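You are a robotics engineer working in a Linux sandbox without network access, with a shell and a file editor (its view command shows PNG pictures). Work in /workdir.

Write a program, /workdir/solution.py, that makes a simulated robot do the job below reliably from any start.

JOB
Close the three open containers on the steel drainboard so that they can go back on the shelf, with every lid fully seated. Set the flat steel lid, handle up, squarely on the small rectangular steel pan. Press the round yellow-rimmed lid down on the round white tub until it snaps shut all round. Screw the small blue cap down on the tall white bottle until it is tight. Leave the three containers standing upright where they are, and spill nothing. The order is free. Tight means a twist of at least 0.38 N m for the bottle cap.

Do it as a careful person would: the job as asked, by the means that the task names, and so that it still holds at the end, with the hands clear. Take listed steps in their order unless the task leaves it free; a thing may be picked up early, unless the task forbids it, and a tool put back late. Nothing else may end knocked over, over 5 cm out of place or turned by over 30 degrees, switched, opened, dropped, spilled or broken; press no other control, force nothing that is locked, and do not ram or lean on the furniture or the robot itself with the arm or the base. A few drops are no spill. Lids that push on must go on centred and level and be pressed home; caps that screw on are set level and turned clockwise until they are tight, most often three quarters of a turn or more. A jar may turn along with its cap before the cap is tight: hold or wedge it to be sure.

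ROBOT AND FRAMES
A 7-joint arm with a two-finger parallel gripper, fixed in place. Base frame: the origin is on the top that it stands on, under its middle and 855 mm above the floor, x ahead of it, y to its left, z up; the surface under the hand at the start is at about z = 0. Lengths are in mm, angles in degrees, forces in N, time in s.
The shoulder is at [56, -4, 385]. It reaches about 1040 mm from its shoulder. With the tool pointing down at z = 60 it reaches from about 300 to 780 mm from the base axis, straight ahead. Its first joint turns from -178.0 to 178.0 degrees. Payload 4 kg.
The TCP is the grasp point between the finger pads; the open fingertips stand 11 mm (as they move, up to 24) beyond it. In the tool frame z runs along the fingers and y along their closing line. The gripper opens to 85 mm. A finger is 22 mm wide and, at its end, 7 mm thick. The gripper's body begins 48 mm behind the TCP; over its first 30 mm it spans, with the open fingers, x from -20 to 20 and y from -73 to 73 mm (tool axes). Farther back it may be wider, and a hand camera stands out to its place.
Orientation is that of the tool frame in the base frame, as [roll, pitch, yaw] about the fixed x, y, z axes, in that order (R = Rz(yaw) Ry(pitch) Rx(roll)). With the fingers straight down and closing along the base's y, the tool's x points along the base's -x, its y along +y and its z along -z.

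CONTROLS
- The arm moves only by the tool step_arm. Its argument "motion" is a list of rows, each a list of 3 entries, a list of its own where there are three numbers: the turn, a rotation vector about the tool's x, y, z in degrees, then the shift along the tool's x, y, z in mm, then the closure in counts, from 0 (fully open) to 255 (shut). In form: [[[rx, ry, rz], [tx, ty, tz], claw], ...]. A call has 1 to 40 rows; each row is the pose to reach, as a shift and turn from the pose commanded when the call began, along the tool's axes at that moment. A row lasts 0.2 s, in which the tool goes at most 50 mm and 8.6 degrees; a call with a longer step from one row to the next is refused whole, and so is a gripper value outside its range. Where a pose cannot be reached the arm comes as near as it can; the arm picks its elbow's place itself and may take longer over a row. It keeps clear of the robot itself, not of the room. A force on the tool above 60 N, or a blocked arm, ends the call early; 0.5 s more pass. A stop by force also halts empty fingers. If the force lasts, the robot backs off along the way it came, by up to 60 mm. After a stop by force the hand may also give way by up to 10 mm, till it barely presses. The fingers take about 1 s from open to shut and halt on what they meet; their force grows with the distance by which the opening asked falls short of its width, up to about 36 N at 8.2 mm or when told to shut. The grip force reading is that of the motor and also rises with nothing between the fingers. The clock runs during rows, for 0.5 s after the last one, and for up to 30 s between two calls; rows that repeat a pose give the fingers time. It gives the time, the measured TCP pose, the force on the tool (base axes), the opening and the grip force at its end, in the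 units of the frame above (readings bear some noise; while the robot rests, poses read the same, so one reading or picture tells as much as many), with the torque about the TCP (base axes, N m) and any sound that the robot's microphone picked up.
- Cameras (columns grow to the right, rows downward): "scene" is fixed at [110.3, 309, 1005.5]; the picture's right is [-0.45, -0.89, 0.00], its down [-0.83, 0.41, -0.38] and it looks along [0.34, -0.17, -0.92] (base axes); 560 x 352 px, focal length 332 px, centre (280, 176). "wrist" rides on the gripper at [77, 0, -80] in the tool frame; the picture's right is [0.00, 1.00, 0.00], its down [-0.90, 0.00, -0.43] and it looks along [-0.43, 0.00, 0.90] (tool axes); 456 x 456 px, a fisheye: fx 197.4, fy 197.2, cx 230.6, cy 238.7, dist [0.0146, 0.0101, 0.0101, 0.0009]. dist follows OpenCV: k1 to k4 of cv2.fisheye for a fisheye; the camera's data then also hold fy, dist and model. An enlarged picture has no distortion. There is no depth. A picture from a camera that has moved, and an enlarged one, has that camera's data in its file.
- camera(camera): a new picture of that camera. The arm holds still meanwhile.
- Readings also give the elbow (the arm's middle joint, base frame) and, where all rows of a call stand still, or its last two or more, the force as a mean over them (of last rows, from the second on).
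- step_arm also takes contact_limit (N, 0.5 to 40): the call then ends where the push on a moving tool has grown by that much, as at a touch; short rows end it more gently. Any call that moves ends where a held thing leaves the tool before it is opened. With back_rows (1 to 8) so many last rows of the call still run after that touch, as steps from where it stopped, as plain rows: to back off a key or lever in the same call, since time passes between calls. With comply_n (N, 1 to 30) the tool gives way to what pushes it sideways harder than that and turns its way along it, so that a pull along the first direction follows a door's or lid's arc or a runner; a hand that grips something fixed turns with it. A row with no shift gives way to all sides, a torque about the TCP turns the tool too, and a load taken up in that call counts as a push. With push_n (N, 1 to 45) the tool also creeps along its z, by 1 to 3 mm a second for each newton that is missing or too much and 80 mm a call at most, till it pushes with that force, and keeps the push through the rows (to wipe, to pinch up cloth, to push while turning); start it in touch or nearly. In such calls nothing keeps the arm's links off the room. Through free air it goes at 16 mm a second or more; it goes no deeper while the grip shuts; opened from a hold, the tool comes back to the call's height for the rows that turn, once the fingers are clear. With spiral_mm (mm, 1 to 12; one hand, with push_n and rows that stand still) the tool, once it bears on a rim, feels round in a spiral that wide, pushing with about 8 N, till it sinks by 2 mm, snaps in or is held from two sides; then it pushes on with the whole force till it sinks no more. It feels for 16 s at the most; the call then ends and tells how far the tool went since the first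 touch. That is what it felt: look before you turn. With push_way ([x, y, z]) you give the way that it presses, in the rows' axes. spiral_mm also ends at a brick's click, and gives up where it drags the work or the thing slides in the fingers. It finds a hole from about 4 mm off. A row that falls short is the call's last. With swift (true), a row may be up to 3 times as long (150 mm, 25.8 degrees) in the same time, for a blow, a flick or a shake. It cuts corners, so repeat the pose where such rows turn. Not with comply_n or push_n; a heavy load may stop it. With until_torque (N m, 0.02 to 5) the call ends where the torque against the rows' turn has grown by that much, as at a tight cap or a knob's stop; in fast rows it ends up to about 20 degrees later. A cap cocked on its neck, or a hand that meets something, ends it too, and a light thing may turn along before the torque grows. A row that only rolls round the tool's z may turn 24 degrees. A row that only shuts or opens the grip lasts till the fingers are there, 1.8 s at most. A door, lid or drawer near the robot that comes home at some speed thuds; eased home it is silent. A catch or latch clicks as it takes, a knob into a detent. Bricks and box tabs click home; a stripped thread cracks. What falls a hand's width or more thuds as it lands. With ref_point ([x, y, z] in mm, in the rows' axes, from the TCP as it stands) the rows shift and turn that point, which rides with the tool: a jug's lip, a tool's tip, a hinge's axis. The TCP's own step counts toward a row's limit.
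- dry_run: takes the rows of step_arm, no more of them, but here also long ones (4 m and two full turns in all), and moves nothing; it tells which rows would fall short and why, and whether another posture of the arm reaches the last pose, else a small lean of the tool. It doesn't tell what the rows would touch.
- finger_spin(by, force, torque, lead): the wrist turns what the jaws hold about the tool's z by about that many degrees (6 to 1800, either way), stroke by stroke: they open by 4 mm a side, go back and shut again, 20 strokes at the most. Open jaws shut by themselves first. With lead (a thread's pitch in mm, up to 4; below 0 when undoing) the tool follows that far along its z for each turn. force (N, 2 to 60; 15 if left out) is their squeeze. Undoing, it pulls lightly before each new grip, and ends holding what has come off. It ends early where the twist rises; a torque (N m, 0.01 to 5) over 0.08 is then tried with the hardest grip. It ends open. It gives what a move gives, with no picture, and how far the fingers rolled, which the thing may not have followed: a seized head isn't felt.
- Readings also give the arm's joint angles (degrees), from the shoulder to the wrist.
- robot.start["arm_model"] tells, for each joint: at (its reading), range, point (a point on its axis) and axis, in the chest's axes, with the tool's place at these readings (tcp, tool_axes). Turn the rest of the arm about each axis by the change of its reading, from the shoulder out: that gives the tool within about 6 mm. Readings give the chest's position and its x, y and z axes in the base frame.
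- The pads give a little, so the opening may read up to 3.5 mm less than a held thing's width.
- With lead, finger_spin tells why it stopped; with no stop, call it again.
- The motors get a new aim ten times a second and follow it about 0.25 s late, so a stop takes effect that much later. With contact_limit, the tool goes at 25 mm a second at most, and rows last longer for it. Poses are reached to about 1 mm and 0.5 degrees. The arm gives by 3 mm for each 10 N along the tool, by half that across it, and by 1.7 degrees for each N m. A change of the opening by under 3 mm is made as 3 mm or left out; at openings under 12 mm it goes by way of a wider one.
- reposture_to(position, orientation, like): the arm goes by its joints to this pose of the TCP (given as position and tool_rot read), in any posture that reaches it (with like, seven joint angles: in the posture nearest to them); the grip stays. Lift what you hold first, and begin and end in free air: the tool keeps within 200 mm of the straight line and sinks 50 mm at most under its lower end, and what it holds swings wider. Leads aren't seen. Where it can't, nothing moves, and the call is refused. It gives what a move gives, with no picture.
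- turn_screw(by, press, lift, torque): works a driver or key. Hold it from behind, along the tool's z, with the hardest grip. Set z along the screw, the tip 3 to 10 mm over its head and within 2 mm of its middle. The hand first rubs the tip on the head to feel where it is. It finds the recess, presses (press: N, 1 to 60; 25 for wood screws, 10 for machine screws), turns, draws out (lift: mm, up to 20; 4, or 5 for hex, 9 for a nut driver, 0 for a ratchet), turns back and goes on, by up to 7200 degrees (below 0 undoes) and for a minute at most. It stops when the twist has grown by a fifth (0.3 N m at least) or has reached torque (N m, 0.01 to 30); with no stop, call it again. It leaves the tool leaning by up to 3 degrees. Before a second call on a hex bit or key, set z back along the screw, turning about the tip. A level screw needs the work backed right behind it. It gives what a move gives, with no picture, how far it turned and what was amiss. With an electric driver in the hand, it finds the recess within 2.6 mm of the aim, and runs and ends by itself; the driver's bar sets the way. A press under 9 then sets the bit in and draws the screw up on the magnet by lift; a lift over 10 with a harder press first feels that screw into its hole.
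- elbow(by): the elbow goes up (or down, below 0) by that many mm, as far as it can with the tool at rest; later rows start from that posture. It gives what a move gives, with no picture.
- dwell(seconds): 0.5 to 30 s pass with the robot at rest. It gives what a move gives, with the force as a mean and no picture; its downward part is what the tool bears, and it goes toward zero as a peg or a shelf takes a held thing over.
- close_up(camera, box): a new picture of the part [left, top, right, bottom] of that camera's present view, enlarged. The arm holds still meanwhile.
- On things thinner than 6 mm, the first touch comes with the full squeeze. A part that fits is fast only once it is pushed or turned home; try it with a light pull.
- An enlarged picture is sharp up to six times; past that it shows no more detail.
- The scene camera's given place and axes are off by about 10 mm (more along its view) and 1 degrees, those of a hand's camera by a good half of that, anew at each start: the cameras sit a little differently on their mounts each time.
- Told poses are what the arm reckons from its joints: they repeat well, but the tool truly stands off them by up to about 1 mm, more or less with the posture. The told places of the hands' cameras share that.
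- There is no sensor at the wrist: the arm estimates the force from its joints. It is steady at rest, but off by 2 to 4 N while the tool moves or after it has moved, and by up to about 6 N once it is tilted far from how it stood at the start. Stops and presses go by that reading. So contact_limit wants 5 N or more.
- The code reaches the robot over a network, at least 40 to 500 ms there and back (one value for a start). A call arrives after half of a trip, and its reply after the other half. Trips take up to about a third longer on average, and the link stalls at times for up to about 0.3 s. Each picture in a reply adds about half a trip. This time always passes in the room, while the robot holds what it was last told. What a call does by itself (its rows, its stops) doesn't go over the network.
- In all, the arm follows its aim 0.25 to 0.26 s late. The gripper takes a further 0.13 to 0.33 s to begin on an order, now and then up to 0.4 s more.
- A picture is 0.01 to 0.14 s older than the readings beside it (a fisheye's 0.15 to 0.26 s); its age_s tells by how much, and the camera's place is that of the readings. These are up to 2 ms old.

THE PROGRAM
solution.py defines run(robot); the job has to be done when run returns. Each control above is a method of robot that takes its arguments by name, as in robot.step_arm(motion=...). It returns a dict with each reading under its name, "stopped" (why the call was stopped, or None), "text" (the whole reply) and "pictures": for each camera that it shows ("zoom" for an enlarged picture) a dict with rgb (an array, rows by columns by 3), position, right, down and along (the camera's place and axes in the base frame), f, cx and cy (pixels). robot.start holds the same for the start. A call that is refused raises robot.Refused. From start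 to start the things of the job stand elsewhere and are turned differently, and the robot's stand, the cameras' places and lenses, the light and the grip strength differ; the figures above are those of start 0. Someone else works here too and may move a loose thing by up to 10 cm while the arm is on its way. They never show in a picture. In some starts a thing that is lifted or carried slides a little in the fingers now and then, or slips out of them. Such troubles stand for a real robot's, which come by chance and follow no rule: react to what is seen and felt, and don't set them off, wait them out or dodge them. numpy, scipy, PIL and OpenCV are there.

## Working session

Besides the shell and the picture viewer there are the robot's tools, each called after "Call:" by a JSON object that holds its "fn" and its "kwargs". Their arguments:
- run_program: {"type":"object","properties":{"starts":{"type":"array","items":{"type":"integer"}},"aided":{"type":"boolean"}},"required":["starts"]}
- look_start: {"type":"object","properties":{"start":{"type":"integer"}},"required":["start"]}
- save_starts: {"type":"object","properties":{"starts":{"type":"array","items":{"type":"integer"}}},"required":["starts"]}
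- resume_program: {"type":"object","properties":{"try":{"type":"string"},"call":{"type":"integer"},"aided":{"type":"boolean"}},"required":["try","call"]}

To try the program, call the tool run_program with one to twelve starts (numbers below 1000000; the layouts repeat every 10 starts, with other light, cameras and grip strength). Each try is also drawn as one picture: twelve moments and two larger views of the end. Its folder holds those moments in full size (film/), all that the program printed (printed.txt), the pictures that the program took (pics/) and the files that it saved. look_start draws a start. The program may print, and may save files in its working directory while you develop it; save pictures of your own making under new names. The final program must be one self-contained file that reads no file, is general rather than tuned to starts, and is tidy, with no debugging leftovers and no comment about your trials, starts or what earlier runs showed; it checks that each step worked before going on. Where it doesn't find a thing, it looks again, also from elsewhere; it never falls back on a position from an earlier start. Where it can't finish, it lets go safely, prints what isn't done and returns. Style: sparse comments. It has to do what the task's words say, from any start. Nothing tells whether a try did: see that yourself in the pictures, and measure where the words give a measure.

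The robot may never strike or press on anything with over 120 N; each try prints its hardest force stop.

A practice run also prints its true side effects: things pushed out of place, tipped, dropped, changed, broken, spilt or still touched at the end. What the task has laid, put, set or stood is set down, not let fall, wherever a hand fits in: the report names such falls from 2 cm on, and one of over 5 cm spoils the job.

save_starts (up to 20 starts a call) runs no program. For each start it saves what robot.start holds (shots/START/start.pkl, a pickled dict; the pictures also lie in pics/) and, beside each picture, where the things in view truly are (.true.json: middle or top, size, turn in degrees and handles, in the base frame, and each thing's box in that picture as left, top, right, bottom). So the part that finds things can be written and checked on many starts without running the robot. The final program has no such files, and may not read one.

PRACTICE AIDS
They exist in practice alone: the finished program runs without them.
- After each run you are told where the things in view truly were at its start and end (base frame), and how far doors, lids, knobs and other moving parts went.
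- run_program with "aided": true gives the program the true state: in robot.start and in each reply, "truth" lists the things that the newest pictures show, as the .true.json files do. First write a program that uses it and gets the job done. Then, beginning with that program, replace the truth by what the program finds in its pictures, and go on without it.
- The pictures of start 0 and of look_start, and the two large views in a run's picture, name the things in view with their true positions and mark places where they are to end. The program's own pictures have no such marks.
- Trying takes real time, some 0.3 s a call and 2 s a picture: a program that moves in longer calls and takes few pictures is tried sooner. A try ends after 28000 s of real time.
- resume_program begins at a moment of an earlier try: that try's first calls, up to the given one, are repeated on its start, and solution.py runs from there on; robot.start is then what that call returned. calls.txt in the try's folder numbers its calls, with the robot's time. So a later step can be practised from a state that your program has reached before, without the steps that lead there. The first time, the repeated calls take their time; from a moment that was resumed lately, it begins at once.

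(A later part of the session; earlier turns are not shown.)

```bash
cd /workdir && wc -l src/*.py && cat src/10_head.py src/20_kin.py src/30_view.py
```

```text
   64 src/10_head.py
   65 src/20_kin.py
  213 src/30_view.py
   84 src/40_space.py
   62 src/45_things.py
  177 src/50_arm.py
  106 src/60_eyes.py
  192 src/70_scout.py
  458 src/80_jobs.py
 1421 total
"""Closes the steel pan, the soda tub and the detergent bottle on the drainboard."""
from contextlib import suppress
from dataclasses import dataclass, replace

import cv2
import numpy as np
from scipy.ndimage import gaussian_filter1d
from scipy.optimize import differential_evolution, least_squares
from scipy.signal import fftconvolve
from scipy.spatial.transform import Rotation

UP = np.array([0.0, 0.0, 1.0])
ALL_ROUND = np.arange(0, 360, 15)


class Trouble(Exception):
    """A step did not work out."""


class NoRoom(Trouble):
    """The arm cannot get there."""


def turn(axis, degrees):
    return Rotation.from_euler(axis, degrees, degrees=True).as_matrix()


def heading(degrees):
    return turn("z", degrees)[:, 0]


def bearing(v):
    return float(np.degrees(np.arctan2(v[1], v[0])))


def wrap(degrees, period=360.0):
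    return (degrees + period / 2) % period - period / 2


def at(xy, z):
    return np.array([xy[0], xy[1], z], float)


def apart(a, b):
    return float(np.hypot(a[0] - b[0], a[1] - b[1]))


def swing(start, end):
    """The least turn from one direction to another."""
    return Rotation.align_vectors([end], [start])[0].as_matrix()


def downward(yaw):
    """Fingers down; the hand camera lies opposite to the heading yaw."""
    return turn("z", yaw) @ np.diag([-1.0, 1.0, -1.0])


def sideways(yaw, side, pitch=0.0):
    """Fingers along the heading yaw, one above the other; side is the sign of the tool's y."""
    frame = turn("z", yaw) @ turn("y", pitch)
    y, z = side * frame[:, 2], frame[:, 0]
    return np.column_stack([np.cross(y, z), y, z])


class Kinematics:
    """The arm's geometry, for many postures at once."""

    def __init__(self, start):
        model = start["arm_model"]
        chest, origin = np.array(start["chest axes"]).T, np.array(start["chest position"])
        self.rest, self.limits = np.array(model["at"]), np.array(model["range"])
        self.points = np.array(model["point"]) @ chest.T + origin
        axes = np.array(model["axis"]) @ chest.T
        self.axes = axes / np.linalg.norm(axes, axis=1, keepdims=True)
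        self.tcp = chest @ model["tcp"] + origin
        self.tool = Rotation.from_matrix(chest @ np.array(model["tool_axes"]).T).as_matrix()

    def forward(self, joints):
        rot, shift = np.tile(np.eye(3), (len(joints), 1, 1)), np.zeros((len(joints), 3))
        points, axes = [], []
        for point, axis, angle in zip(self.points, self.axes, np.radians(joints - self.rest).T):
            points.append(rot @ point + shift)
            axes.append(rot @ axis)
            cross, angle = np.cross(np.eye(3), axis), angle[:, None, None]
            rot = rot @ (np.eye(3) + np.sin(angle) * cross + (1 - np.cos(angle)) * (cross @ cross))
            shift = points[-1] - rot @ point
        return rot @ self.tcp + shift, rot @ self.tool, np.stack(points, 1), np.stack(axes, 1)

    def inverse(self, joints, position, rotation, rounds):
        """Least joint change to the poses; also tells which were reached."""
        for _ in range(rounds):
            tcp, tool, points, axes = self.forward(joints)
            twist = Rotation.from_matrix(rotation @ tool.transpose(0, 2, 1)).as_rotvec()
            error = np.hstack([(position - tcp) / 300, twist])
            jac = np.concatenate([np.cross(axes, tcp[:, None] - points) / 300, axes], 2)
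            step = jac @ np.linalg.solve(jac.transpose(0, 2, 1) @ jac + 1e-3 * np.eye(6), error[..., None])
            step = np.degrees(step[..., 0])
            step *= 25 / np.maximum(25, np.abs(step).max(1, keepdims=True))
            joints = np.clip(joints + step, *self.limits.T)
        return joints, np.linalg.norm(error, axis=1) < 0.01

    def leeway(self, joints):
        return np.minimum(joints - self.limits[:, 0], self.limits[:, 1] - joints).min(1)

    def wrist_lever(self, joints):
        """The longest lever (m) that an upright force at the TCP has on one of the weak wrist joints."""
        tcp, _, points, axes = self.forward(joints)
        return np.abs(np.cross(axes, tcp[:, None] - points)[:, 4:, 2]).max(1) / 1000

    def balls(self, joints, hand):
        """Centres and radii of balls that cover the arm; the hand's come last."""
        tcp, tool, points, _ = self.forward(joints)
        shoulder, elbow, wrist = points[:, 1], points[:, 3], points[:, 5]
        links = [shoulder + (elbow - shoulder) * k for k in np.linspace(0, 1, 7)]
        links += [elbow + (wrist - elbow) * k for k in np.linspace(1 / 6, 1, 6)]
        centres = np.concatenate([np.stack(links, 1), tcp[:, None] + hand[:, :3] @ tool.transpose(0, 2, 1)], 1)
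        return centres, np.r_[[58] * 7, [50] * 6, hand[:, 3]], tool


def hand_balls(width):
    """Rows of x, y, z and radius in the tool frame: wrist, cameras, then fingers."""
    balls = [(0, 0, -250, 48), (0, 0, -190, 48), (0, 0, -135, 44), (0, 0, -90, 42),
             (55, 25, -175, 30), (55, -25, -175, 30), (55, 0, -120, 28), (77, 0, -92, 28)]
    tip = 24.5 - 13.5 * (width / 85) ** 2.5
    for y, z, radius in ((42 + width / 8, -62, 22), (20 + 0.42 * width, tip - 50, 18), (4 + width / 2, tip - 14, 13)):
        balls += [(0, y, z, radius), (0, -y, z, radius)]
    return np.array(balls, float)


def brightness(rgb):
    return np.log(rgb.mean(-1) + 12)


def yellowness(rgb):
    return (np.minimum(rgb[..., 0], rgb[..., 1]) - rgb[..., 2]) / (rgb.mean(-1) + 60) * 2


def blueness(rgb):
    return (rgb[..., 2] - rgb[..., 0]) / (rgb.mean(-1) + 60) * 2


class View:
    """A picture with its camera."""

    def __init__(self, picture):
        self.picture = picture
        self.rgb = picture["rgb"].astype(np.float32)
        self.fisheye = picture.get("model") == "fisheye"
        self.focal = np.array([picture["f"], picture.get("fy", picture["f"])])
        self.centre = np.array([picture["cx"], picture["cy"]]) - 0.5
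        self.visible = np.ones(self.rgb.shape[:2], np.float32)
        self.mount(np.zeros(6))

    def mount(self, error):
        """Corrects the camera's told place by a shift (mm) and a turn (degrees) in its own axes."""
        told = np.array([self.picture[key] for key in ("right", "down", "along")], float).T
        self.place = self.picture["position"] + told @ error[:3]
        self.axes = told @ Rotation.from_rotvec(error[3:], degrees=True).as_matrix()
        return self

    def bend(self, angle):
        return angle * np.polyval([*self.picture["dist"][::-1], 1], angle ** 2)

    def project(self, points):
        local = (points - self.place) @ self.axes
        off = np.hypot(local[..., 0], local[..., 1]) + 1e-9
        if self.fisheye:
            scale = self.bend(np.arctan2(off, local[..., 2])) / off
        else:
            scale = 1 / np.maximum(local[..., 2], 1e-3)
        return self.centre + self.focal * local[..., :2] * scale[..., None]

    def rays(self, pixels):
        flat = (pixels - self.centre) / self.focal
        off = np.hypot(flat[..., 0], flat[..., 1])[..., None] + 1e-9
        table = np.linspace(0, 1.6, 400)
        angle = np.interp(off, self.bend(table), table) if self.fisheye else np.arctan(off)
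        return np.concatenate([flat / off * np.sin(angle), np.cos(angle)], -1) @ self.axes.T

    def cast(self, pixels, z):
        rays = self.rays(pixels)
        return self.place + rays * ((z - self.place[2]) / rays[..., 2])[..., None]

    def hide(self, centres, radii):
        """Masks what these balls cover, and the fisheye's dark border."""
        rows, columns = self.visible.shape
        rays = self.rays(np.dstack(np.meshgrid(np.arange(columns), np.arange(rows))))
        if self.fisheye:
            self.visible[rays @ self.axes[:, 2] < 0.47] = 0
        for offset, radius in zip(centres - self.place, radii):
            if offset @ offset > (radius + 15) ** 2:
                self.visible[rays @ offset > np.sqrt(offset @ offset - radius ** 2)] = 0
        return self

    def sample(self, points):
        """Colours at a grid of points, and which of them can be seen."""
        pixels = np.clip(self.project(points), -9, 9999).astype(np.float32)
        return (cv2.remap(self.rgb, pixels, None, cv2.INTER_LINEAR, borderMode=cv2.BORDER_REPLICATE),
                cv2.remap(self.visible, pixels, None, cv2.INTER_NEAREST))


@dataclass
class Outline:
    """A level edge of a thing. Points and normals are complex numbers in the thing's own frame.

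    The tone rises along the normals; an outline that is not signed may show either way round.
    """

    points: np.ndarray
    normals: np.ndarray
    z: float
    tone: object = brightness
    signed: bool = True
    weight: float = 1.0


def circle(radius, z, rises=-1, **more):
    around = np.exp(2j * np.pi * np.arange(120) / 120)
    return Outline(radius * around, rises * around, z, **more)


def lines(ends, z, **more):
    """Straight edges whose tone rises to their left."""
    points = [np.linspace(a, b, int(abs(b - a) / 3) + 2) for a, b in ends]
    normals = [np.full(len(row), 1j * (b - a) / abs(b - a)) for row, (a, b) in zip(points, ends)]
    return Outline(np.concatenate(points), np.concatenate(normals), z, **more)


def oblong(half, z, corner=0.0, rises=-1, **more):
    x, y = half
    ends = [(complex(x, corner - y), complex(x, y - corner)), (complex(x - corner, y), complex(corner - x, y))]
    return lines([(sign * a, sign * b)[::-rises] for a, b in ends for sign in (1, -1)], z, **more)


def edge_field(views, grid, outline):
    """Edge directions in the outline's plane, as complex numbers averaged over the views."""
    points = np.dstack([grid.real, grid.imag, np.full(grid.shape, outline.z)])
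    total, seen = 0, 0.5
    for view in views:
        rgb, visible = view.sample(points)
        down, across = np.gradient(cv2.GaussianBlur(outline.tone(rgb), (0, 0), 1.0))
        slope, visible = across + 1j * down, cv2.erode(visible, np.ones((5, 5)))
        size = np.abs(slope) + 1e-9
        total = total + visible * (slope / size) ** (1 if outline.signed else 2) * size / (size + 0.04)
        seen = seen + visible
    return total / seen


def match(views, outlines, middle, reach, step, angles=(0.0,), bonus=None):
    """The best (x, y, angle) of the outlines within reach of the middle, and its score."""
    pad = int(max(np.abs(outline.points).max() for outline in outlines) / step) + 2
    ticks = np.arange(-int(reach / step) - pad, int(reach / step) + pad + 1) * step
    grid = complex(*middle[:2]) + ticks[None] + 1j * ticks[:, None]
    fields = [edge_field(views, grid, outline) for outline in outlines]
    places = grid[pad:-pad, pad:-pad]
    extra = 0 if bonus is None else bonus(places)
    best = (-np.inf, None)
    for angle in angles:
        spin, score = np.exp(1j * np.radians(angle)), 0
        for outline, field in zip(outlines, fields):
            kernel = np.zeros((2 * pad + 1, 2 * pad + 1), complex)
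            cells = pad + pad * 1j - outline.points * spin / step
            normals = np.conj(outline.normals * spin) ** (1 if outline.signed else 2)
            np.add.at(kernel, (np.rint(cells.imag).astype(int), np.rint(cells.real).astype(int)), normals)
            score = score + fftconvolve(field, kernel, "valid").real * outline.weight / len(cells)
        score = score / sum(outline.weight for outline in outlines) + extra
        if score.max() > best[0]:
            place = places.flat[score.argmax()]
            best = (score.max(), np.array([place.real, place.imag, angle]))
    return best[1], best[0]


def trace(view, outline, pose, reach):
    """Pixels of the clearest edge within reach of the outline's points, where there is one."""
    spin = np.exp(1j * np.radians(pose[2]))
    points, normals = complex(*pose[:2]) + outline.points * spin, outline.normals * spin
    offsets = np.arange(-reach - 2, reach + 2, 0.2)
    grid = points[:, None] + normals[:, None] * offsets
    rgb, visible = view.sample(np.dstack([grid.real, grid.imag, np.full(grid.shape, outline.z)]))
    slope = gaussian_filter1d(outline.tone(rgb), 3, axis=1, order=1)[:, 10:-10] * 5
    slope = slope if outline.signed else np.abs(slope)
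    edge = points + normals * offsets[10 + slope.argmax(1)]
    edge = edge[visible.all(1) & (slope.max(1) > max(0.03, 0.25 * np.percentile(slope.max(1), 75)))]
    return view.project(np.column_stack([edge.real, edge.imag, np.full(len(edge), outline.z)]))


def pale_body(views, profile, places):
    """How well a white body with these (radius, height) pairs, top first, shows at each place."""
    def tones(view, spots, z):
        rgb, visible = view.sample(np.dstack([spots.real, spots.imag, np.full(spots.shape, z)]))
        return np.where(blueness(rgb) > 0.9, 190, rgb.min(-1)) + 12, visible

    flanks, seen, core = 0, 0.3 * len(profile), 0
    for radius, z in profile:
        for view in views:
            across = 1j * np.exp(1j * np.angle(places - complex(*view.place[:2])))
            offsets = (5 - radius, radius - 5, -radius - 6, radius + 6)
            tone, visible = map(np.array, zip(*(tones(view, places + across * offset, z) for offset in offsets)))
            flanks = flanks + visible.min(0) * np.tanh(np.log(tone[:2].min(0) / tone[2:]) / 0.3).mean(0)
            seen = seen + visible.min(0)
    for radius, z in profile[:3]:
        tone, visible = map(np.array, zip(*(tones(view, places, z) for view in views)))
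        darkest = np.where(visible > 0, tone, 255).min(0) * np.minimum(visible.sum(0) / min(3, len(views)), 1)
        size = int(1.4 * radius / abs(places[0, 1] - places[0, 0])) | 1
        core = core + cv2.blur(np.float32(darkest), (size, size)) / 255 / 3
    return flanks / seen + core


def offsets_from(outline, pose, points):
    """How far the points lie off the outline, along its normals."""
    local = (points[:, 0] + 1j * points[:, 1] - complex(*pose[:2])) * np.exp(-1j * np.radians(pose[2]))
    nearest = np.abs(local[:, None] - outline.points).argmin(1)
    return ((local - outline.points[nearest]) * np.conj(outline.normals[nearest])).real


def fit(view, outlines, pose, reach=2.5):
    """Refines a pose; also gives the share of the outlines that was found in place."""
    edges = [view.cast(trace(view, outline, pose, reach), outline.z) for outline in outlines]

    def misses(guess):
        return np.concatenate([offsets_from(*pair) for pair in zip(outlines, [guess] * len(edges), edges)]
                              + [(guess - pose) * 0.03])

    result = least_squares(misses, pose, loss="cauchy", f_scale=0.7)
    return result.x, (np.abs(result.fun[:-3]) < 1.2).sum() / sum(len(outline.points) for outline in outlines)


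def silhouette(view, tone):
    """A measure of how clearly the picture shows the contour of a convex set of points."""
    down, across = np.gradient(cv2.GaussianBlur(tone(view.rgb), (0, 0), len(view.rgb) / 130))
    size = np.hypot(down, across)
    field = np.dstack([across, down]) / (size + np.percentile(size, 99))[..., None]

    def clarity(points):
        corners = cv2.convexHull(np.float32(view.project(points)))
        sides = np.roll(corners, -1, 0) - corners
        slopes = cv2.remap(field, corners + sides * np.float32([[1], [3], [5], [7]]) / 8, None, cv2.INTER_LINEAR)
        return (slopes.mean(1) * sides[:, 0, ::-1] * (-1, 1)).sum() / np.linalg.norm(sides, axis=2).sum()

    return clarity
```

```bash
cd /workdir && cat src/40_space.py src/45_things.py src/50_arm.py
```

```text
# The fixed surroundings as boxes (low corner, high corner) in the room frame: its origin is the
# basin's back corner at the drainboard, x points to the back wall and y away from the basin.
SINK_LENGTH, SINK_WIDTH, SINK_DIVIDER = 698.0, 425.0, 30.0
BOARD_MIDDLE, BOARD_REACH = (-290, 360, 0), 480
FAR = 3000
FURNITURE = np.array([
    [(-FAR, 0, -FAR), (FAR, FAR, 0)],                                # drainboard
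    [(-FAR, -FAR, -FAR), (FAR, -SINK_WIDTH, 0)],                     # divider and beyond
    [(-FAR, -FAR, -FAR), (-SINK_LENGTH, FAR, 30)],                   # front rim
    [(-FAR, -FAR, -FAR), (FAR, FAR, -200)],                          # floor of the basin
    [(-30, -FAR, -FAR), (FAR, FAR, 12)],                             # back ledge with the hose
    [(42, -FAR, -FAR), (FAR, FAR, 175)],                             # back upstand
    [(70, -FAR, -FAR), (FAR, FAR, 215)],
    [(99, -FAR, -FAR), (FAR, FAR, FAR)],                             # wall
    [(-FAR, 726, -FAR), (FAR, FAR, 215)],                            # side upstand
    [(-208, -FAR, 720), (FAR, FAR, FAR)],                            # shelf
    [(-150, 600, 650), (FAR, 700, FAR)],                             # its bracket
    [(-30, 600, 580), (FAR, 700, FAR)],
    [(-165, -400, -FAR), (FAR, -100, 260)],                          # taps and spout
], float)
STAND = np.array([(-110, -190, -FAR), (120, 200, 100)], float)
STAND_POSTS = [(-55, 155, 45, FAR), (60, 0, 55, 330)]
WANTED_GAP, MAY_STRAY, TALLEST = 45.0, 100.0, 245.0


def box_gaps(points, boxes):
    outside = np.maximum(boxes[:, 0] - points[..., None, :], points[..., None, :] - boxes[:, 1])
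    return np.linalg.norm(np.maximum(outside, 0), axis=-1) + np.minimum(outside.max(-1), 0)


def post_gaps(points, posts):
    """Distances to upright cylinders given as rows of x, y, radius and top."""
    posts = np.array(posts, float)
    aside = np.linalg.norm(points[..., None, :2] - posts[:, :2], axis=-1) - posts[:, 2]
    above = points[..., None, 2] - posts[:, 3]
    return np.hypot(np.maximum(aside, 0), np.maximum(above, 0)) + np.minimum(np.maximum(aside, above), 0)


class Space:
    """Where the room and the loose things are; poses are (x, y, angle)."""

    def __init__(self, things):
        self.room, self.things, self.charted = None, list(things), False

    def to_room(self, points):
        return (points - at(self.room, 0)) @ turn("z", self.room[2])

    def to_base(self, points):
        return np.asarray(points) @ turn("z", self.room[2]).T + at(self.room, 0)

    def uppermost(self, thing):
        return next((other for other in self.things if other.on is thing), thing)

    def posts(self, skip=()):
        if not self.charted:
            return [(*self.to_base(BOARD_MIDDLE)[:2], BOARD_REACH, TALLEST)]
        return [(*thing.pose[:2], radius, top + thing.foot) for thing in self.things
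                if thing not in skip for radius, top in thing.bulk]

    def gaps(self, centres, radii, skip):
        """Clearances of the arm's balls from everything, one row for each posture."""
        size, outer = radii[:, None], centres[:, 7:]
        parts = [box_gaps(self.to_room(centres), FURNITURE) - size,
                 post_gaps(centres, self.posts(skip) + STAND_POSTS[:1]) - size,
                 post_gaps(outer, STAND_POSTS[1:]) - size[7:],
                 box_gaps(outer, STAND[None]) - size[7:],
                 np.linalg.norm(centres[:, 13:, None] - centres[:, None, :6], axis=-1) - size[13:] - radii[:6]]
        return np.hstack([part.reshape(len(centres), -1) for part in parts])

    def trespass(self, centres, radii, skip):
        """How deep the arm is in the room that a thing would take if it had been moved."""
        widened = np.add(self.posts(skip), (0, 0, MAY_STRAY, 10))
        return np.maximum(radii[:, None] - post_gaps(centres, widened), 0).max(1).sum(1)

    def vacant(self, places, thing):
        """Whether the thing could be at these places (complex numbers)."""
        x, y, _ = np.moveaxis(self.to_room(np.dstack([places.real, places.imag, 0 * places.real])), -1, 0)
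        free = (-SINK_LENGTH < x) & (x < 20) & (0 < y) & (y < 700)
        for other in self.things:
            if other.pose is not None and other not in (thing, thing.on):
                free &= np.abs(places - complex(*other.pose[:2])) > 0.75 * (other.radius + thing.radius)
        return free


LID_RINGS = [circle(58.2, 9.5, tone=yellowness), circle(48.2, 9.5, 1, tone=yellowness)]


@dataclass(eq=False)
class Thing:
    """A loose thing, with its looks from afar (rough) and from straight above (fine).

    Bulk (cylinders that hold it) and body (its white wall) are pairs of radius and height.
    """

    name: str
    radius: float
    top: float
    bulk: list
    rough: list
    fine: list
    least_score: float
    ranges: tuple
    body: tuple = ()
    square: bool = False
    seat: float = 0.0
    pose: np.ndarray = None
    on: object = None
    taken_for: object = None
    missing: bool = False
    upside_down: bool = False

    @property
    def foot(self):
        return self.on.seat if self.on else 0.0

    @property
    def summit(self):
        return at(self.pose, self.foot + self.top)

    @property
    def span(self):
        return max(np.abs(outline.points).max() for outline in self.fine)

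    def raised(self, outlines):
        return [replace(outline, z=outline.z + self.foot) for outline in outlines]


def make_things():
    """The things in the order in which they are looked for: the plainest to see come first."""
    lid = Thing("yellow lid", 59, 9.5, [(59, 10)], LID_RINGS[:1], LID_RINGS[:1], 0.35, (220, 280, 360))
    cap = Thing("blue cap", 22.5, 18, [(23, 18)], [circle(22.5, 12, tone=blueness)],
                [circle(22.2, 18, tone=blueness)], 0.35, (190, 250, 350))
    tub = Thing("tub", 55, 107, [(60, 112)], [circle(55, 107)], [circle(55.2, 107, signed=False)], 0.38,
                (210, 270, 330), body=((55, 105), (54, 90), (53, 70), (51, 40), (49, 15)), seat=101.5)
    rim = oblong((88, 81), 65, 20, signed=False)
    pan = Thing("pan", 81, 65, [(112, 68)], [rim, oblong((76.5, 69.5), 65, 14, signed=False)],
                [rim, oblong((77.5, 70.5), 65, 16, 1)], 0.3, (260, 320, 380), square=True, seat=65)
    plate = Thing("steel lid", 80, 3.5, [(40, 36)],
                  [oblong((87, 80), 3.5), lines([(-30 + 5j, 30 + 5j), (30 - 5j, -30 - 5j)], 28, weight=0.5)],
                  [oblong((87, 80), 3.5, signed=False)], 0.28, (240, 300, 360), square=True)
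    bottle = Thing("bottle", 40, 238, [(42, 205), (24, 242)], [circle(17, 238), circle(40, 170)],
                   [circle(16, 214, 1), circle(40, 172)], 0.38, (140, 170, 210), seat=224.5,
                   body=((17, 222), (29, 195), (40, 170), (40, 140), (40, 110), (40, 80), (40, 50), (40, 20)))
    return lid, cap, tub, pan, plate, bottle


NO_LOAD = np.zeros((0, 4))
WRIST_TORQUE = 12.5


def between(start, end, share):
    """Poses (positions, rotations) part of the way from start to end."""
    twist = Rotation.from_matrix(np.swapaxes(start[1], -1, -2) @ end[1]).as_rotvec()
    return start[0] + (end[0] - start[0]) * share, start[1] @ Rotation.from_rotvec(twist * share).as_matrix()


def steps(start, end, step, twist):
    angle = np.degrees(Rotation.from_matrix(np.swapaxes(start[1], -1, -2) @ end[1]).magnitude())
    return max(1, int(np.ceil(max(np.max(np.linalg.norm(end[0] - start[0], axis=-1)) / step, np.max(angle) / twist))))


class Arm:
    """Moves the hand and keeps the newest readings."""

    def __init__(self, robot, space):
        self.robot, self.space = robot, space
        self.kinematics = Kinematics(robot.start)
        self.random = np.random.default_rng(0)
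        self.opening, self.heard_snap = 85.0, False
        self.load, self.level_axis = NO_LOAD, None
        self.read(robot.start)

    def read(self, reply):
        self.position = np.array(reply["position"], float)
        self.rotation = turn("xyz", reply["tool_rot"])
        self.joints = np.array(reply["joint angles"], float)
        self.force = np.array(reply.get("mean force", reply["wrist_force"]), float)
        self.torque, self.width = np.array(reply["wrist_torque"], float), reply["width"]
        self.stopped = reply.get("stopped")
        self.heard_snap |= any(line.startswith("heard") and "snap" in line for line in reply["text"].splitlines())

    def move(self, position=None, rotation=None, opening=None, step=35.0, twist=8.0, hold=1, **options):
        """Goes straight to the pose; tells whether it was stopped on the way."""
        if opening is not None:
            self.opening = opening
        claw = int(round(255 * (1 - self.opening / 85)))
        goal = (self.position if position is None else position, self.rotation if rotation is None else rotation)
        for _ in range(8):
            here = (self.position, self.rotation)
            count = steps(here, goal, step, twist)
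            rows = []
            for k in ([*range(1, count + 1)] + [count] * hold)[:40]:
                place, frame = between(here, goal, k / count)
                rows.append([Rotation.from_matrix(here[1].T @ frame).as_rotvec(degrees=True).tolist(),
                             ((place - here[0]) @ here[1]).tolist(), claw])
            self.read(self.robot.step_arm(motion=rows, **options))
            if "left the tool" in str(self.stopped) and not len(self.load):
                continue
            if self.stopped or count <= 40:
                return bool(self.stopped)
        raise Trouble("the arm does not get to its aim")

    def go(self, position=None, rotation=None, opening=None, **options):
        """A move through free air that has to arrive."""
        for _ in range(3):
            if self.move(position, rotation, opening, **options):
                raise Trouble(f"the arm was stopped: {self.stopped}")
            miss = 0 if position is None else np.linalg.norm(self.position - position)
            if miss < 0.6:
                break
        if miss > 3:
            raise Trouble("the arm did not reach its aim")

    def feel_to(self, position, **options):
        """Goes slowly to a place close to things."""
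        self.go(position, contact_limit=10, **options)

    def touch(self, lowest):
        """Goes down till the hand meets something; tells whether it did."""
        start = self.position[2]
        for _ in range(2):
            met = self.move(at(self.position, lowest), step=1.0, contact_limit=5)
            if self.position[2] < start - 6:      # an earlier stop may come from the joints' friction
                break
        return met

    def rise(self, height):
        if self.position[2] < height - 5:
            self.move(at(self.position, height))

    def crowding(self, joints, hand, skip=()):
        """A cost for being near to things, and the least clearance."""
        centres, radii, tool = self.kinematics.balls(joints, hand)
        gaps = self.space.gaps(centres, radii, skip)
        cost = (np.maximum(WANTED_GAP - gaps, 0) ** 2).sum(1) / 100 + self.space.trespass(centres, radii, skip) / 25
        if self.level_axis is not None:
            cost += 60 * (1 - tool[:, 2] @ self.level_axis)
        return cost, gaps.min(1)

    def plan(self, paths, bias=0.0, skip=(), opening=None, push=0.0):
        """Picks the best of some paths (lists of poses), and a posture to begin it in and push down with."""
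        kinematics, tries = self.kinematics, max(24, 900 // len(paths))
        hand = hand_balls(self.opening if opening is None else opening)
        which = np.repeat(np.arange(len(paths)), tries)
        spread = np.resize([0] + [25, 60, 90] * (tries // 3), tries)[np.arange(len(which)) % tries, None]
        joints = np.clip(self.joints + spread * self.random.normal(size=(len(which), 7)), *kinematics.limits.T)
        legs = [tuple(np.array([path[k][part] for path in paths]) for part in (0, 1)) for k in range(len(paths[0]))]
        joints, usable = kinematics.inverse(joints, legs[0][0][which], legs[0][1][which], 30)
        first, worst = joints, np.zeros(len(which))
        cost = np.abs(joints - self.joints).sum(1) / 40 + (np.zeros(len(paths)) + bias)[which]
        for start, end in zip(legs[:1] + legs, legs):
            count = steps(start, end, 30, 15)
            shape = (np.vstack([hand, self.load]), ()) if start is end else (hand, skip)
            for k in range(1, count + 1):
                which, joints, first, cost, worst = (a[usable] for a in (which, joints, first, cost, worst))
                if not len(which):
                    raise NoRoom("no room for the arm")
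                positions, rotations = between(start, end, k / count)
                moved, usable = kinematics.inverse(joints, positions[which], rotations[which], 3)
                crowding, gap = self.crowding(moved, *shape)
                leeway = kinematics.leeway(moved)
                strain = np.maximum(push * kinematics.wrist_lever(moved) - WRIST_TORQUE, 0) if push else 0
                worst = np.maximum(worst, crowding + np.maximum(25 - leeway, 0) ** 2 / 15 + 12 * strain)
                cost += np.abs(moved - joints).sum(1) / 80
                usable &= (gap > -2) & (leeway > 3)
                joints = moved
        if not usable.any():
            raise NoRoom("no room for the arm")
        best = np.argmin(np.where(usable, cost + worst, np.inf))
        return which[best], first[best]

    def route(self, goal):
        """Postures that lead clear of everything to the goal."""
        hand = np.vstack([hand_balls(self.opening), self.load])

        def along(knots, step):
            legs = np.diff(knots, axis=1)
            postures = knots[:, :3, None] + legs[:, :, None] * np.linspace(0, 1, int(np.abs(legs).max() / step) + 3)[:, None]
            crowding, gap = (a.reshape(len(knots), 3, -1) for a in self.crowding(postures.reshape(-1, 7), hand))
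            return (np.linalg.norm(legs, axis=2) * (1 + crowding.mean(2) / 4)).sum(1), crowding.max((1, 2)), gap.min((1, 2))

        allowed = min(12, self.crowding(np.array([self.joints, goal]), hand)[1].min() - 3)
        best = mean = self.joints + (goal - self.joints) * np.array([[1 / 3], [2 / 3]])
        spread = np.full((2, 7), 3 + np.abs(goal - self.joints).max() / 5)
        for attempt in range(32):
            vias = np.clip(mean + spread * self.random.normal(size=(60, 2, 7)), *self.kinematics.limits.T)
            vias[0] = best
            knots = np.concatenate([np.tile(self.joints, (60, 1, 1)), vias, np.tile(goal, (60, 1, 1))], 1)
            cost, _, gap = along(knots, 9)
            order = np.argsort(cost + (gap < allowed) * (300 - 5 * gap))
            best, mean, spread = vias[order[0]], vias[order[:8]].mean(0), vias[order[:8]].std(0) + 2
            _, worst, gap = along(knots[order[:1]], 1.5)
            if gap[0] >= allowed and (attempt >= 6 or worst[0] < 1):
                return knots[order[0]]
            if attempt % 8 == 7:
                spread += 30
        raise NoRoom("no free way for the arm")

    def travel(self, paths, **options):
        """Goes to the first pose of the best path and returns that path's index."""
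        for _ in range(4):
            index, goal = self.plan(paths, **options)
            knots, hops = self.route(goal), []
            if np.abs(np.diff(knots, 2, axis=0)).max() < 1e-6:
                knots = knots[[0, -1]]
            for start, end in zip(knots, knots[1:]):
                hops += list(np.linspace(start, end, int(np.abs(end - start).max() / 35) + 2)[1:])
            if all(self.reposture(joints) for joints in hops):
                self.go(*paths[index][0])
                return index
        raise NoRoom("the arm does not take the planned posture")

    def reposture(self, joints):
        """Tells whether the arm came near to these joint angles."""
        position, rotation = (part[0] for part in self.kinematics.forward(joints[None])[:2])
        angles = Rotation.from_matrix(rotation).as_euler("xyz", degrees=True)
        try:
            self.read(self.robot.reposture_to(position=position.tolist(), orientation=angles.tolist(), like=joints.tolist()))
        except self.robot.Refused:
            self.move(position, rotation)
        if self.stopped:
            raise Trouble(f"the arm was stopped: {self.stopped}")
        return np.abs(self.joints - joints).max() < 20
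```

```bash
cd /workdir && cat src/60_eyes.py src/70_scout.py
```

```text
ROOM_OUTLINES = [
    lines([(-SINK_LENGTH, 0)], 0, weight=2),
    lines([(0, -SINK_WIDTH * 1j), (-SINK_WIDTH * 1j, -SINK_LENGTH - SINK_WIDTH * 1j),
           (-SINK_LENGTH - SINK_WIDTH * 1j, -SINK_LENGTH),
           (-SINK_LENGTH - (SINK_WIDTH + SINK_DIVIDER) * 1j, -(SINK_WIDTH + SINK_DIVIDER) * 1j)], 0, weight=2),
    lines([(42 + 48j, 42 + 418j)], 125, tone=blueness),                                  # the poster
    lines([(32 + 48j, 52 + 48j), (52 + 418j, 32 + 418j)], 65, tone=blueness, weight=0.7),
    lines([(42 - 400j, 42 + 700j)], 145, signed=False),                                  # the upstands
    lines([(-SINK_LENGTH + 726j, 42 + 726j)], 210, signed=False),
]
STAND_BALLS = np.array([(x, y, 60, 85) for x in (-50, 60) for y in (-130, 0, 140)]
                       + [(60, 0, z, 60) for z in (150, 250, 330)]
                       + [(-55, 155, z, 40) for z in range(100, 900, 40)], float)


class Eyes:
    """Takes pictures and finds things in them."""

    def __init__(self, robot, arm):
        self.robot, self.arm, self.space = robot, arm, arm.space
        self.error = np.zeros(6)
        self.lens = robot.start["pictures"]["wrist"]
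        self.offset = (self.lens["position"] - arm.position) @ arm.rotation
        self.axes = {key: self.lens[key] @ arm.rotation for key in ("right", "down", "along")}

    def on_hand(self, picture):
        """The picture as seen from where the hand is now."""
        pose = {key: self.arm.rotation @ axis for key, axis in self.axes.items()}
        pose["position"] = self.arm.position + self.arm.rotation @ self.offset
        return View({**picture, **pose}).mount(self.error)

    def view(self, picture, camera):
        """A wide picture with the robot masked out."""
        view = self.on_hand(picture) if camera == "wrist" else View(picture)
        hand = np.vstack([hand_balls(self.arm.width), self.arm.load])
        centres, radii, _ = self.arm.kinematics.balls(self.arm.joints[None], hand)
        return view.hide(centres[0], radii + 6).hide(STAND_BALLS[:, :3], STAND_BALLS[:, 3])

    def look(self):
        return self.view(self.robot.camera(camera="wrist")["pictures"]["wrist"], "wrist")

    def close_up(self, point, radius):
        """An enlarged picture of the ball around this point."""
        wide = self.on_hand(self.lens)
        half = wide.focal[0] * np.arctan(radius / np.linalg.norm(point - wide.place))
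        middle = np.clip(wide.project(point), half, len(wide.rgb) - half)
        reply = self.robot.close_up(camera="wrist", box=[int(v) for v in (*(middle - half), *(middle + half))])
        return self.on_hand(reply["pictures"]["zoom"])

    def in_hand(self, thing, base, axis, play):
        """The base and axis (tool frame) of a held round thing, which may have slid and tilted by its play."""
        arm, outline = self.arm, thing.fine[0]
        rims = [(point.real, point.imag, z) for point in outline.points[::2] for z in (0, outline.z)]
        pads = np.array([0, 0, base[2] - thing.radius])
        rims = base - pads + rims @ swing(UP, axis).T
        clarity = silhouette(self.close_up(arm.position + arm.rotation @ base, 1.6 * thing.radius), outline.tone)

        def moved(shares):
            return pads + shares[:3] * play[:3], Rotation.from_rotvec(shares[3:] * play[3:], degrees=True).as_matrix()

        def cost(shares):
            pivot, tilt = moved(shares)
            return 0.02 * shares @ shares - clarity(arm.position + (pivot + rims @ tilt.T) @ arm.rotation.T)

        best = differential_evolution(cost, [(-1, 1)] * 6, popsize=20, tol=0.003, polish=False, seed=0, x0=np.zeros(6))
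        if best.fun > -0.15:
            raise Trouble(f"the {thing.name} is not to be seen between the fingers")
        pivot, tilt = moved(best.x)
        return pivot + tilt @ (base - pads), tilt @ axis

    def roll_in_hand(self, plate):
        """How far the held steel lid has rolled about the rod of its handle."""
        rod, along = self.arm.position, self.arm.rotation[:, 0]
        view, scores = self.close_up(rod, 130), {}
        place, axes = view.place, view.axes
        for roll in range(-42, 43, 6):
            spin = Rotation.from_rotvec(roll * along, degrees=True).as_matrix()
            view.place, view.axes = rod + spin @ (place - rod), spin @ axes
            scores[roll] = max(match([view], [replace(plate.fine[0], z=rod[2] - below)], rod, 6, 1.5, [bearing(along)])[1]
                               for below in range(27, 52, 4))
        return max(scores, key=scores.get)

    def shows_underside(self, lid):
        """The yellow lid has a label on its top only."""
        spots = lid.summit + 20 * np.array([[heading(angle) for angle in ALL_ROUND]])
        return np.median(yellowness(self.close_up(lid.summit, 80).sample(spots)[0])) > 0.5

    def find_room(self, views):
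        """A first estimate; the robot stands on the front part of the drainboard."""
        found = [match(views, ROOM_OUTLINES, turn("z", angle) @ (550, -350, 0), 360, 16, [angle])
                 for angle in range(-90, 91, 3)]
        self.space.room = max(found, key=lambda result: result[1])[0]
        self.refine_room(views)

    def refine_room(self, views):
        room = self.space.room
        self.space.room = match(views, ROOM_OUTLINES, room, 60, 5, room[2] + np.arange(-4, 4.1, 0.5))[0]

    def refine_edge(self, view):
        """Shifts the room so that the basin's edge lies where this view shows it."""
        points = view.cast(trace(view, lines([(-420, -160)], 0), self.space.room, 20), 0)
        if len(points) < 25:
            raise Trouble("the basin's edge is not to be seen")
        self.space.room[:2] = self.space.to_base((0, np.median(self.space.to_room(points)[:, 1]), 0))[:2]


# Place of the hand (room frame), yaw and lean for each view of the board.
SURVEY = [((-340, 520, 400), -20, 25), ((-340, 290, 400), 0, 25), ((-340, 60, 400), 20, 25),
          ((-260, 130, 330), 90, 0), ((-240, 370, 320), 90, 0), ((-260, 590, 320), 90, 0)]
# Change of yaw, sideways shift and least distance for each view of the calibration.
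CALIBRATION = [(0, 0, 400), (0, 0, 220), (0, 130, 220), (120, -130, 220), (120, 0, 220), (240, 0, 220), (200, 0, 400)]
CAMERA_OUT, CAMERA_BACK = 77.0, 80.0


def overlook(thing, yaw, distance, beyond=0.0, across=0.0):
    """The pose that has the hand camera at that distance above the thing, or somewhat aside of it."""
    return thing.summit + turn("z", yaw) @ (CAMERA_OUT + beyond, across, distance - CAMERA_BACK), downward(yaw)


def descents(thing, heights, yaws=ALL_ROUND):
    """Paths that begin with a view of the thing and come down on it through these heights."""
    views = [overlook(thing, yaw, distance) for distance in thing.ranges for yaw in yaws]
    return [[(place, tool)] + [(at(thing.pose, z), tool) for z in (place[2], *heights)] for place, tool in views]


class Scout:
    """Carries the hand camera about and keeps the poses of the things true."""

    def __init__(self, arm, eyes, bottle):
        self.arm, self.eyes, self.space, self.bottle = arm, eyes, arm.space, bottle
        self.views, self.misses, self.calibrated = [], [], False

    def take_stock(self, lid):
        """Makes sure of every thing from close by. The arm stays high till it has seen the bottle."""
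        space, self.views = self.space, []
        if not self.calibrated:
            self.survey()
            self.eyes.refine_room(self.views)
            self.search(space.things)
        self.secure(self.bottle)
        space.charted = True
        others = [thing for thing in space.things if self.bottle not in (thing, thing.on)]
        if not self.calibrated:
            self.calibrate(lid)
            self.search(others)
        for thing in sorted(others, key=lambda thing: -thing.top):
            if not thing.on:
                with suppress(Trouble):
                    self.secure(thing)

    def secure(self, thing):
        """Finds the thing, or the lid that covers it; searches the board if it is missing."""
        for _ in range(5):
            if self.space.uppermost(thing).missing:
                self.search([self.space.uppermost(thing)])
            try:
                return self.find(self.space.uppermost(thing))
            except NoRoom:
                self.lost(self.space.uppermost(thing))
            except Trouble as trouble:
                print(f"Trouble: {trouble}")
        raise Trouble(f"the {thing.name} is not to be found")

    def survey(self):
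        """Takes views of the whole board."""
        space, yaws = self.space, np.arange(-45, 46, 15)
        self.arm.rise(330)
        for place, yaw, lean in SURVEY:
            tools = [downward(space.room[2] + yaw + more) @ turn("y", -lean) for more in yaws]
            with suppress(Trouble):
                self.arm.travel([[(space.to_base(place), tool)] for tool in tools], bias=np.abs(yaws) / 4)
                self.views.append(self.eyes.look())
        if len(self.views) < 3:
            raise Trouble("too few views of the board")

    def search(self, things):
        """Looks for these things all over the board, but less where they were missed."""
        if not self.views:
            self.survey()
        for thing in things:
            thing.pose = None
        for thing in things:
            angles, found = np.arange(0, 180, 6) if thing.square else (0.0,), {}
            for support in {None, thing.taken_for}:
                thing.on = support
                found[support] = match(self.views, thing.raised(thing.rough), self.space.to_base(BOARD_MIDDLE),
                                       BOARD_REACH, 5, angles, self.likelihood(thing, self.views, self.misses))
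            thing.on = max(found, key=lambda support: found[support][1])
            thing.pose, thing.missing = found[thing.on][0], False

    def likelihood(self, thing, views=(), misses=()):
        def bonus(places):
            score = -2.0 * ~self.space.vacant(places, thing)
            score -= sum(0.25 * (np.abs(places - complex(*pose[:2])) < 40) for who, pose in misses if who is thing)
            return score + (pale_body(views, thing.body, places) if views and thing.body else 0)
        return bonus

    def calibrate(self, lid):
        """Finds how the hand camera sits, from views all round the yellow lid."""
        yaw, views, edges = None, [], []
        for more, across, nearest in CALIBRATION:
            yaws = ALL_ROUND if yaw is None else yaw + more + np.arange(-30, 31, 15)
            distances = np.arange(nearest, 401, 60)
            with suppress(NoRoom):
                paths = [[overlook(lid, a, distance, across=across)] for distance in distances for a in yaws]
                index = self.arm.travel(paths, bias=np.repeat(distances, len(yaws)) / 15)
                yaw = yaws[index] if yaw is None else yaw
                views.append(self.eyes.close_up(lid.summit, 90))
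                pose, score = match(views[-1:], LID_RINGS, lid.pose, 40, 2)
                if score < lid.least_score:
                    raise self.lost(lid)
                lid.pose = pose
                edges += [(views[-1], outline, trace(views[-1], outline, pose, 5)) for outline in LID_RINGS]

        def misfit(guess):
            misses = [offsets_from(outline, (*guess[6:], 0), view.mount(guess[:6]).cast(pixels, outline.z))
                      for view, outline, pixels in edges]
            return np.r_[np.concatenate(misses), guess[:3] / 2, guess[3:6] * 5]

        result = least_squares(misfit, np.r_[np.zeros(6), lid.pose[:2]], loss="soft_l1")
        if len(views) < 5 or np.abs(result.fun[:-6]).mean() > 0.6:
            raise Trouble("the views of the yellow lid do not agree")
        self.eyes.error = result.x[:6]
        self.eyes.refine_room([view.mount(self.eyes.error) for view in self.views])
        self.eyes.refine_edge(min(self.views, key=lambda view: self.space.to_room(view.place)[1]))
        self.calibrated = True

    def sight(self, thing, reach, strictness=1.0):
        """The thing's pose as seen from where the hand is, if it is within reach of the known one."""
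        view = self.eyes.look() if reach > 40 else self.eyes.close_up(thing.summit, thing.span + 20)
        angles = (0.0,)
        if thing.square:
            near = np.arange(-9, 9.1, 1.5)
            angles = thing.pose[2] + (np.arange(-90, 90, 3) if reach > 40 else np.r_[near, near + 90])
        outlines = thing.raised(thing.fine)
        pose, score = match([view], outlines, thing.pose, reach, 1.5 + reach // 100, angles, self.likelihood(thing))
        pose, share = fit(view, outlines, pose)
        if min(score / thing.least_score, share / (0.45 if reach > 40 else 0.65)) > strictness * (0.75 if thing.on else 1):
            return pose * (1, 1, thing.square)

    def approach(self, thing, make_paths, bias=0.0, strictness=1.0, wary=True, **options):
        """Goes to the start of the best path, looks at the thing from there and gives the path for its true pose."""
        missed, wary = [], wary and self.bottle not in (thing, thing.on)
        for _ in range(6):
            paths = make_paths()
            starts = np.array([path[0][0] for path in paths])
            shunned = sum(np.linalg.norm(starts - place, axis=1) < 90 for place in missed)
            index = self.arm.travel(paths, bias=bias + starts[:, 2] / 20 + 40 * shunned, **options)
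            pose = self.sight(thing, 30, strictness)
            seen = pose is not None
            pose = pose if seen else self.sight(thing, 115, 0.7 * strictness)
            if pose is None:
                missed.append(starts[index])
                if len(missed) == 2:
                    break
                continue
            agrees = apart(pose, thing.pose) < 14 and abs(pose[2] - thing.pose[2]) < 12
            steady = agrees and seen
            if agrees and not seen:
                strictness *= 0.87
            if thing.on and apart(pose, thing.pose) > 30:
                thing.on.pose = pose
            thing.pose = pose
            if steady and wary and self.bottle_strayed(paths[index]):
                wary = False
                self.find(self.bottle)
            elif steady:
                return make_paths()[index]
        raise self.lost(thing)

    def lost(self, thing):
        """Notes that the thing has to be searched for elsewhere."""
        self.misses.append((thing, thing.pose))
        thing.missing = True
        return Trouble(f"the {thing.name} is not where it was seen")

    def find(self, thing):
        self.approach(thing, lambda: [path[:1] for path in descents(thing, ())])

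    def bottle_strayed(self, path):
        """Whether the bottle, which tips at a touch, seems to have been moved close to this path."""
        bottle, hand = self.bottle, hand_balls(self.arm.opening)
        gaps = [post_gaps(place + hand[:, :3] @ tool.T, [(*bottle.pose[:2], bottle.radius + MAY_STRAY, bottle.top)])
                - hand[:, 3:] for place, tool in path]
        if len(path) == 1 or np.min(gaps) > 0:
            return False
        views = [self.eyes.look()]
        there, around = (match(views, bottle.rough, bottle.pose, reach, 4, bonus=self.likelihood(bottle, views))[1]
                         for reach in (16, 108))
        return around > there + 0.15

    def confirm(self, thing, within=6.0):
        """A last look from close by."""
        pose = self.sight(thing, 12, 0.4)
        if pose is None or apart(pose, thing.pose) > within:
            raise Trouble(f"the {thing.name} is no longer in its place")
```

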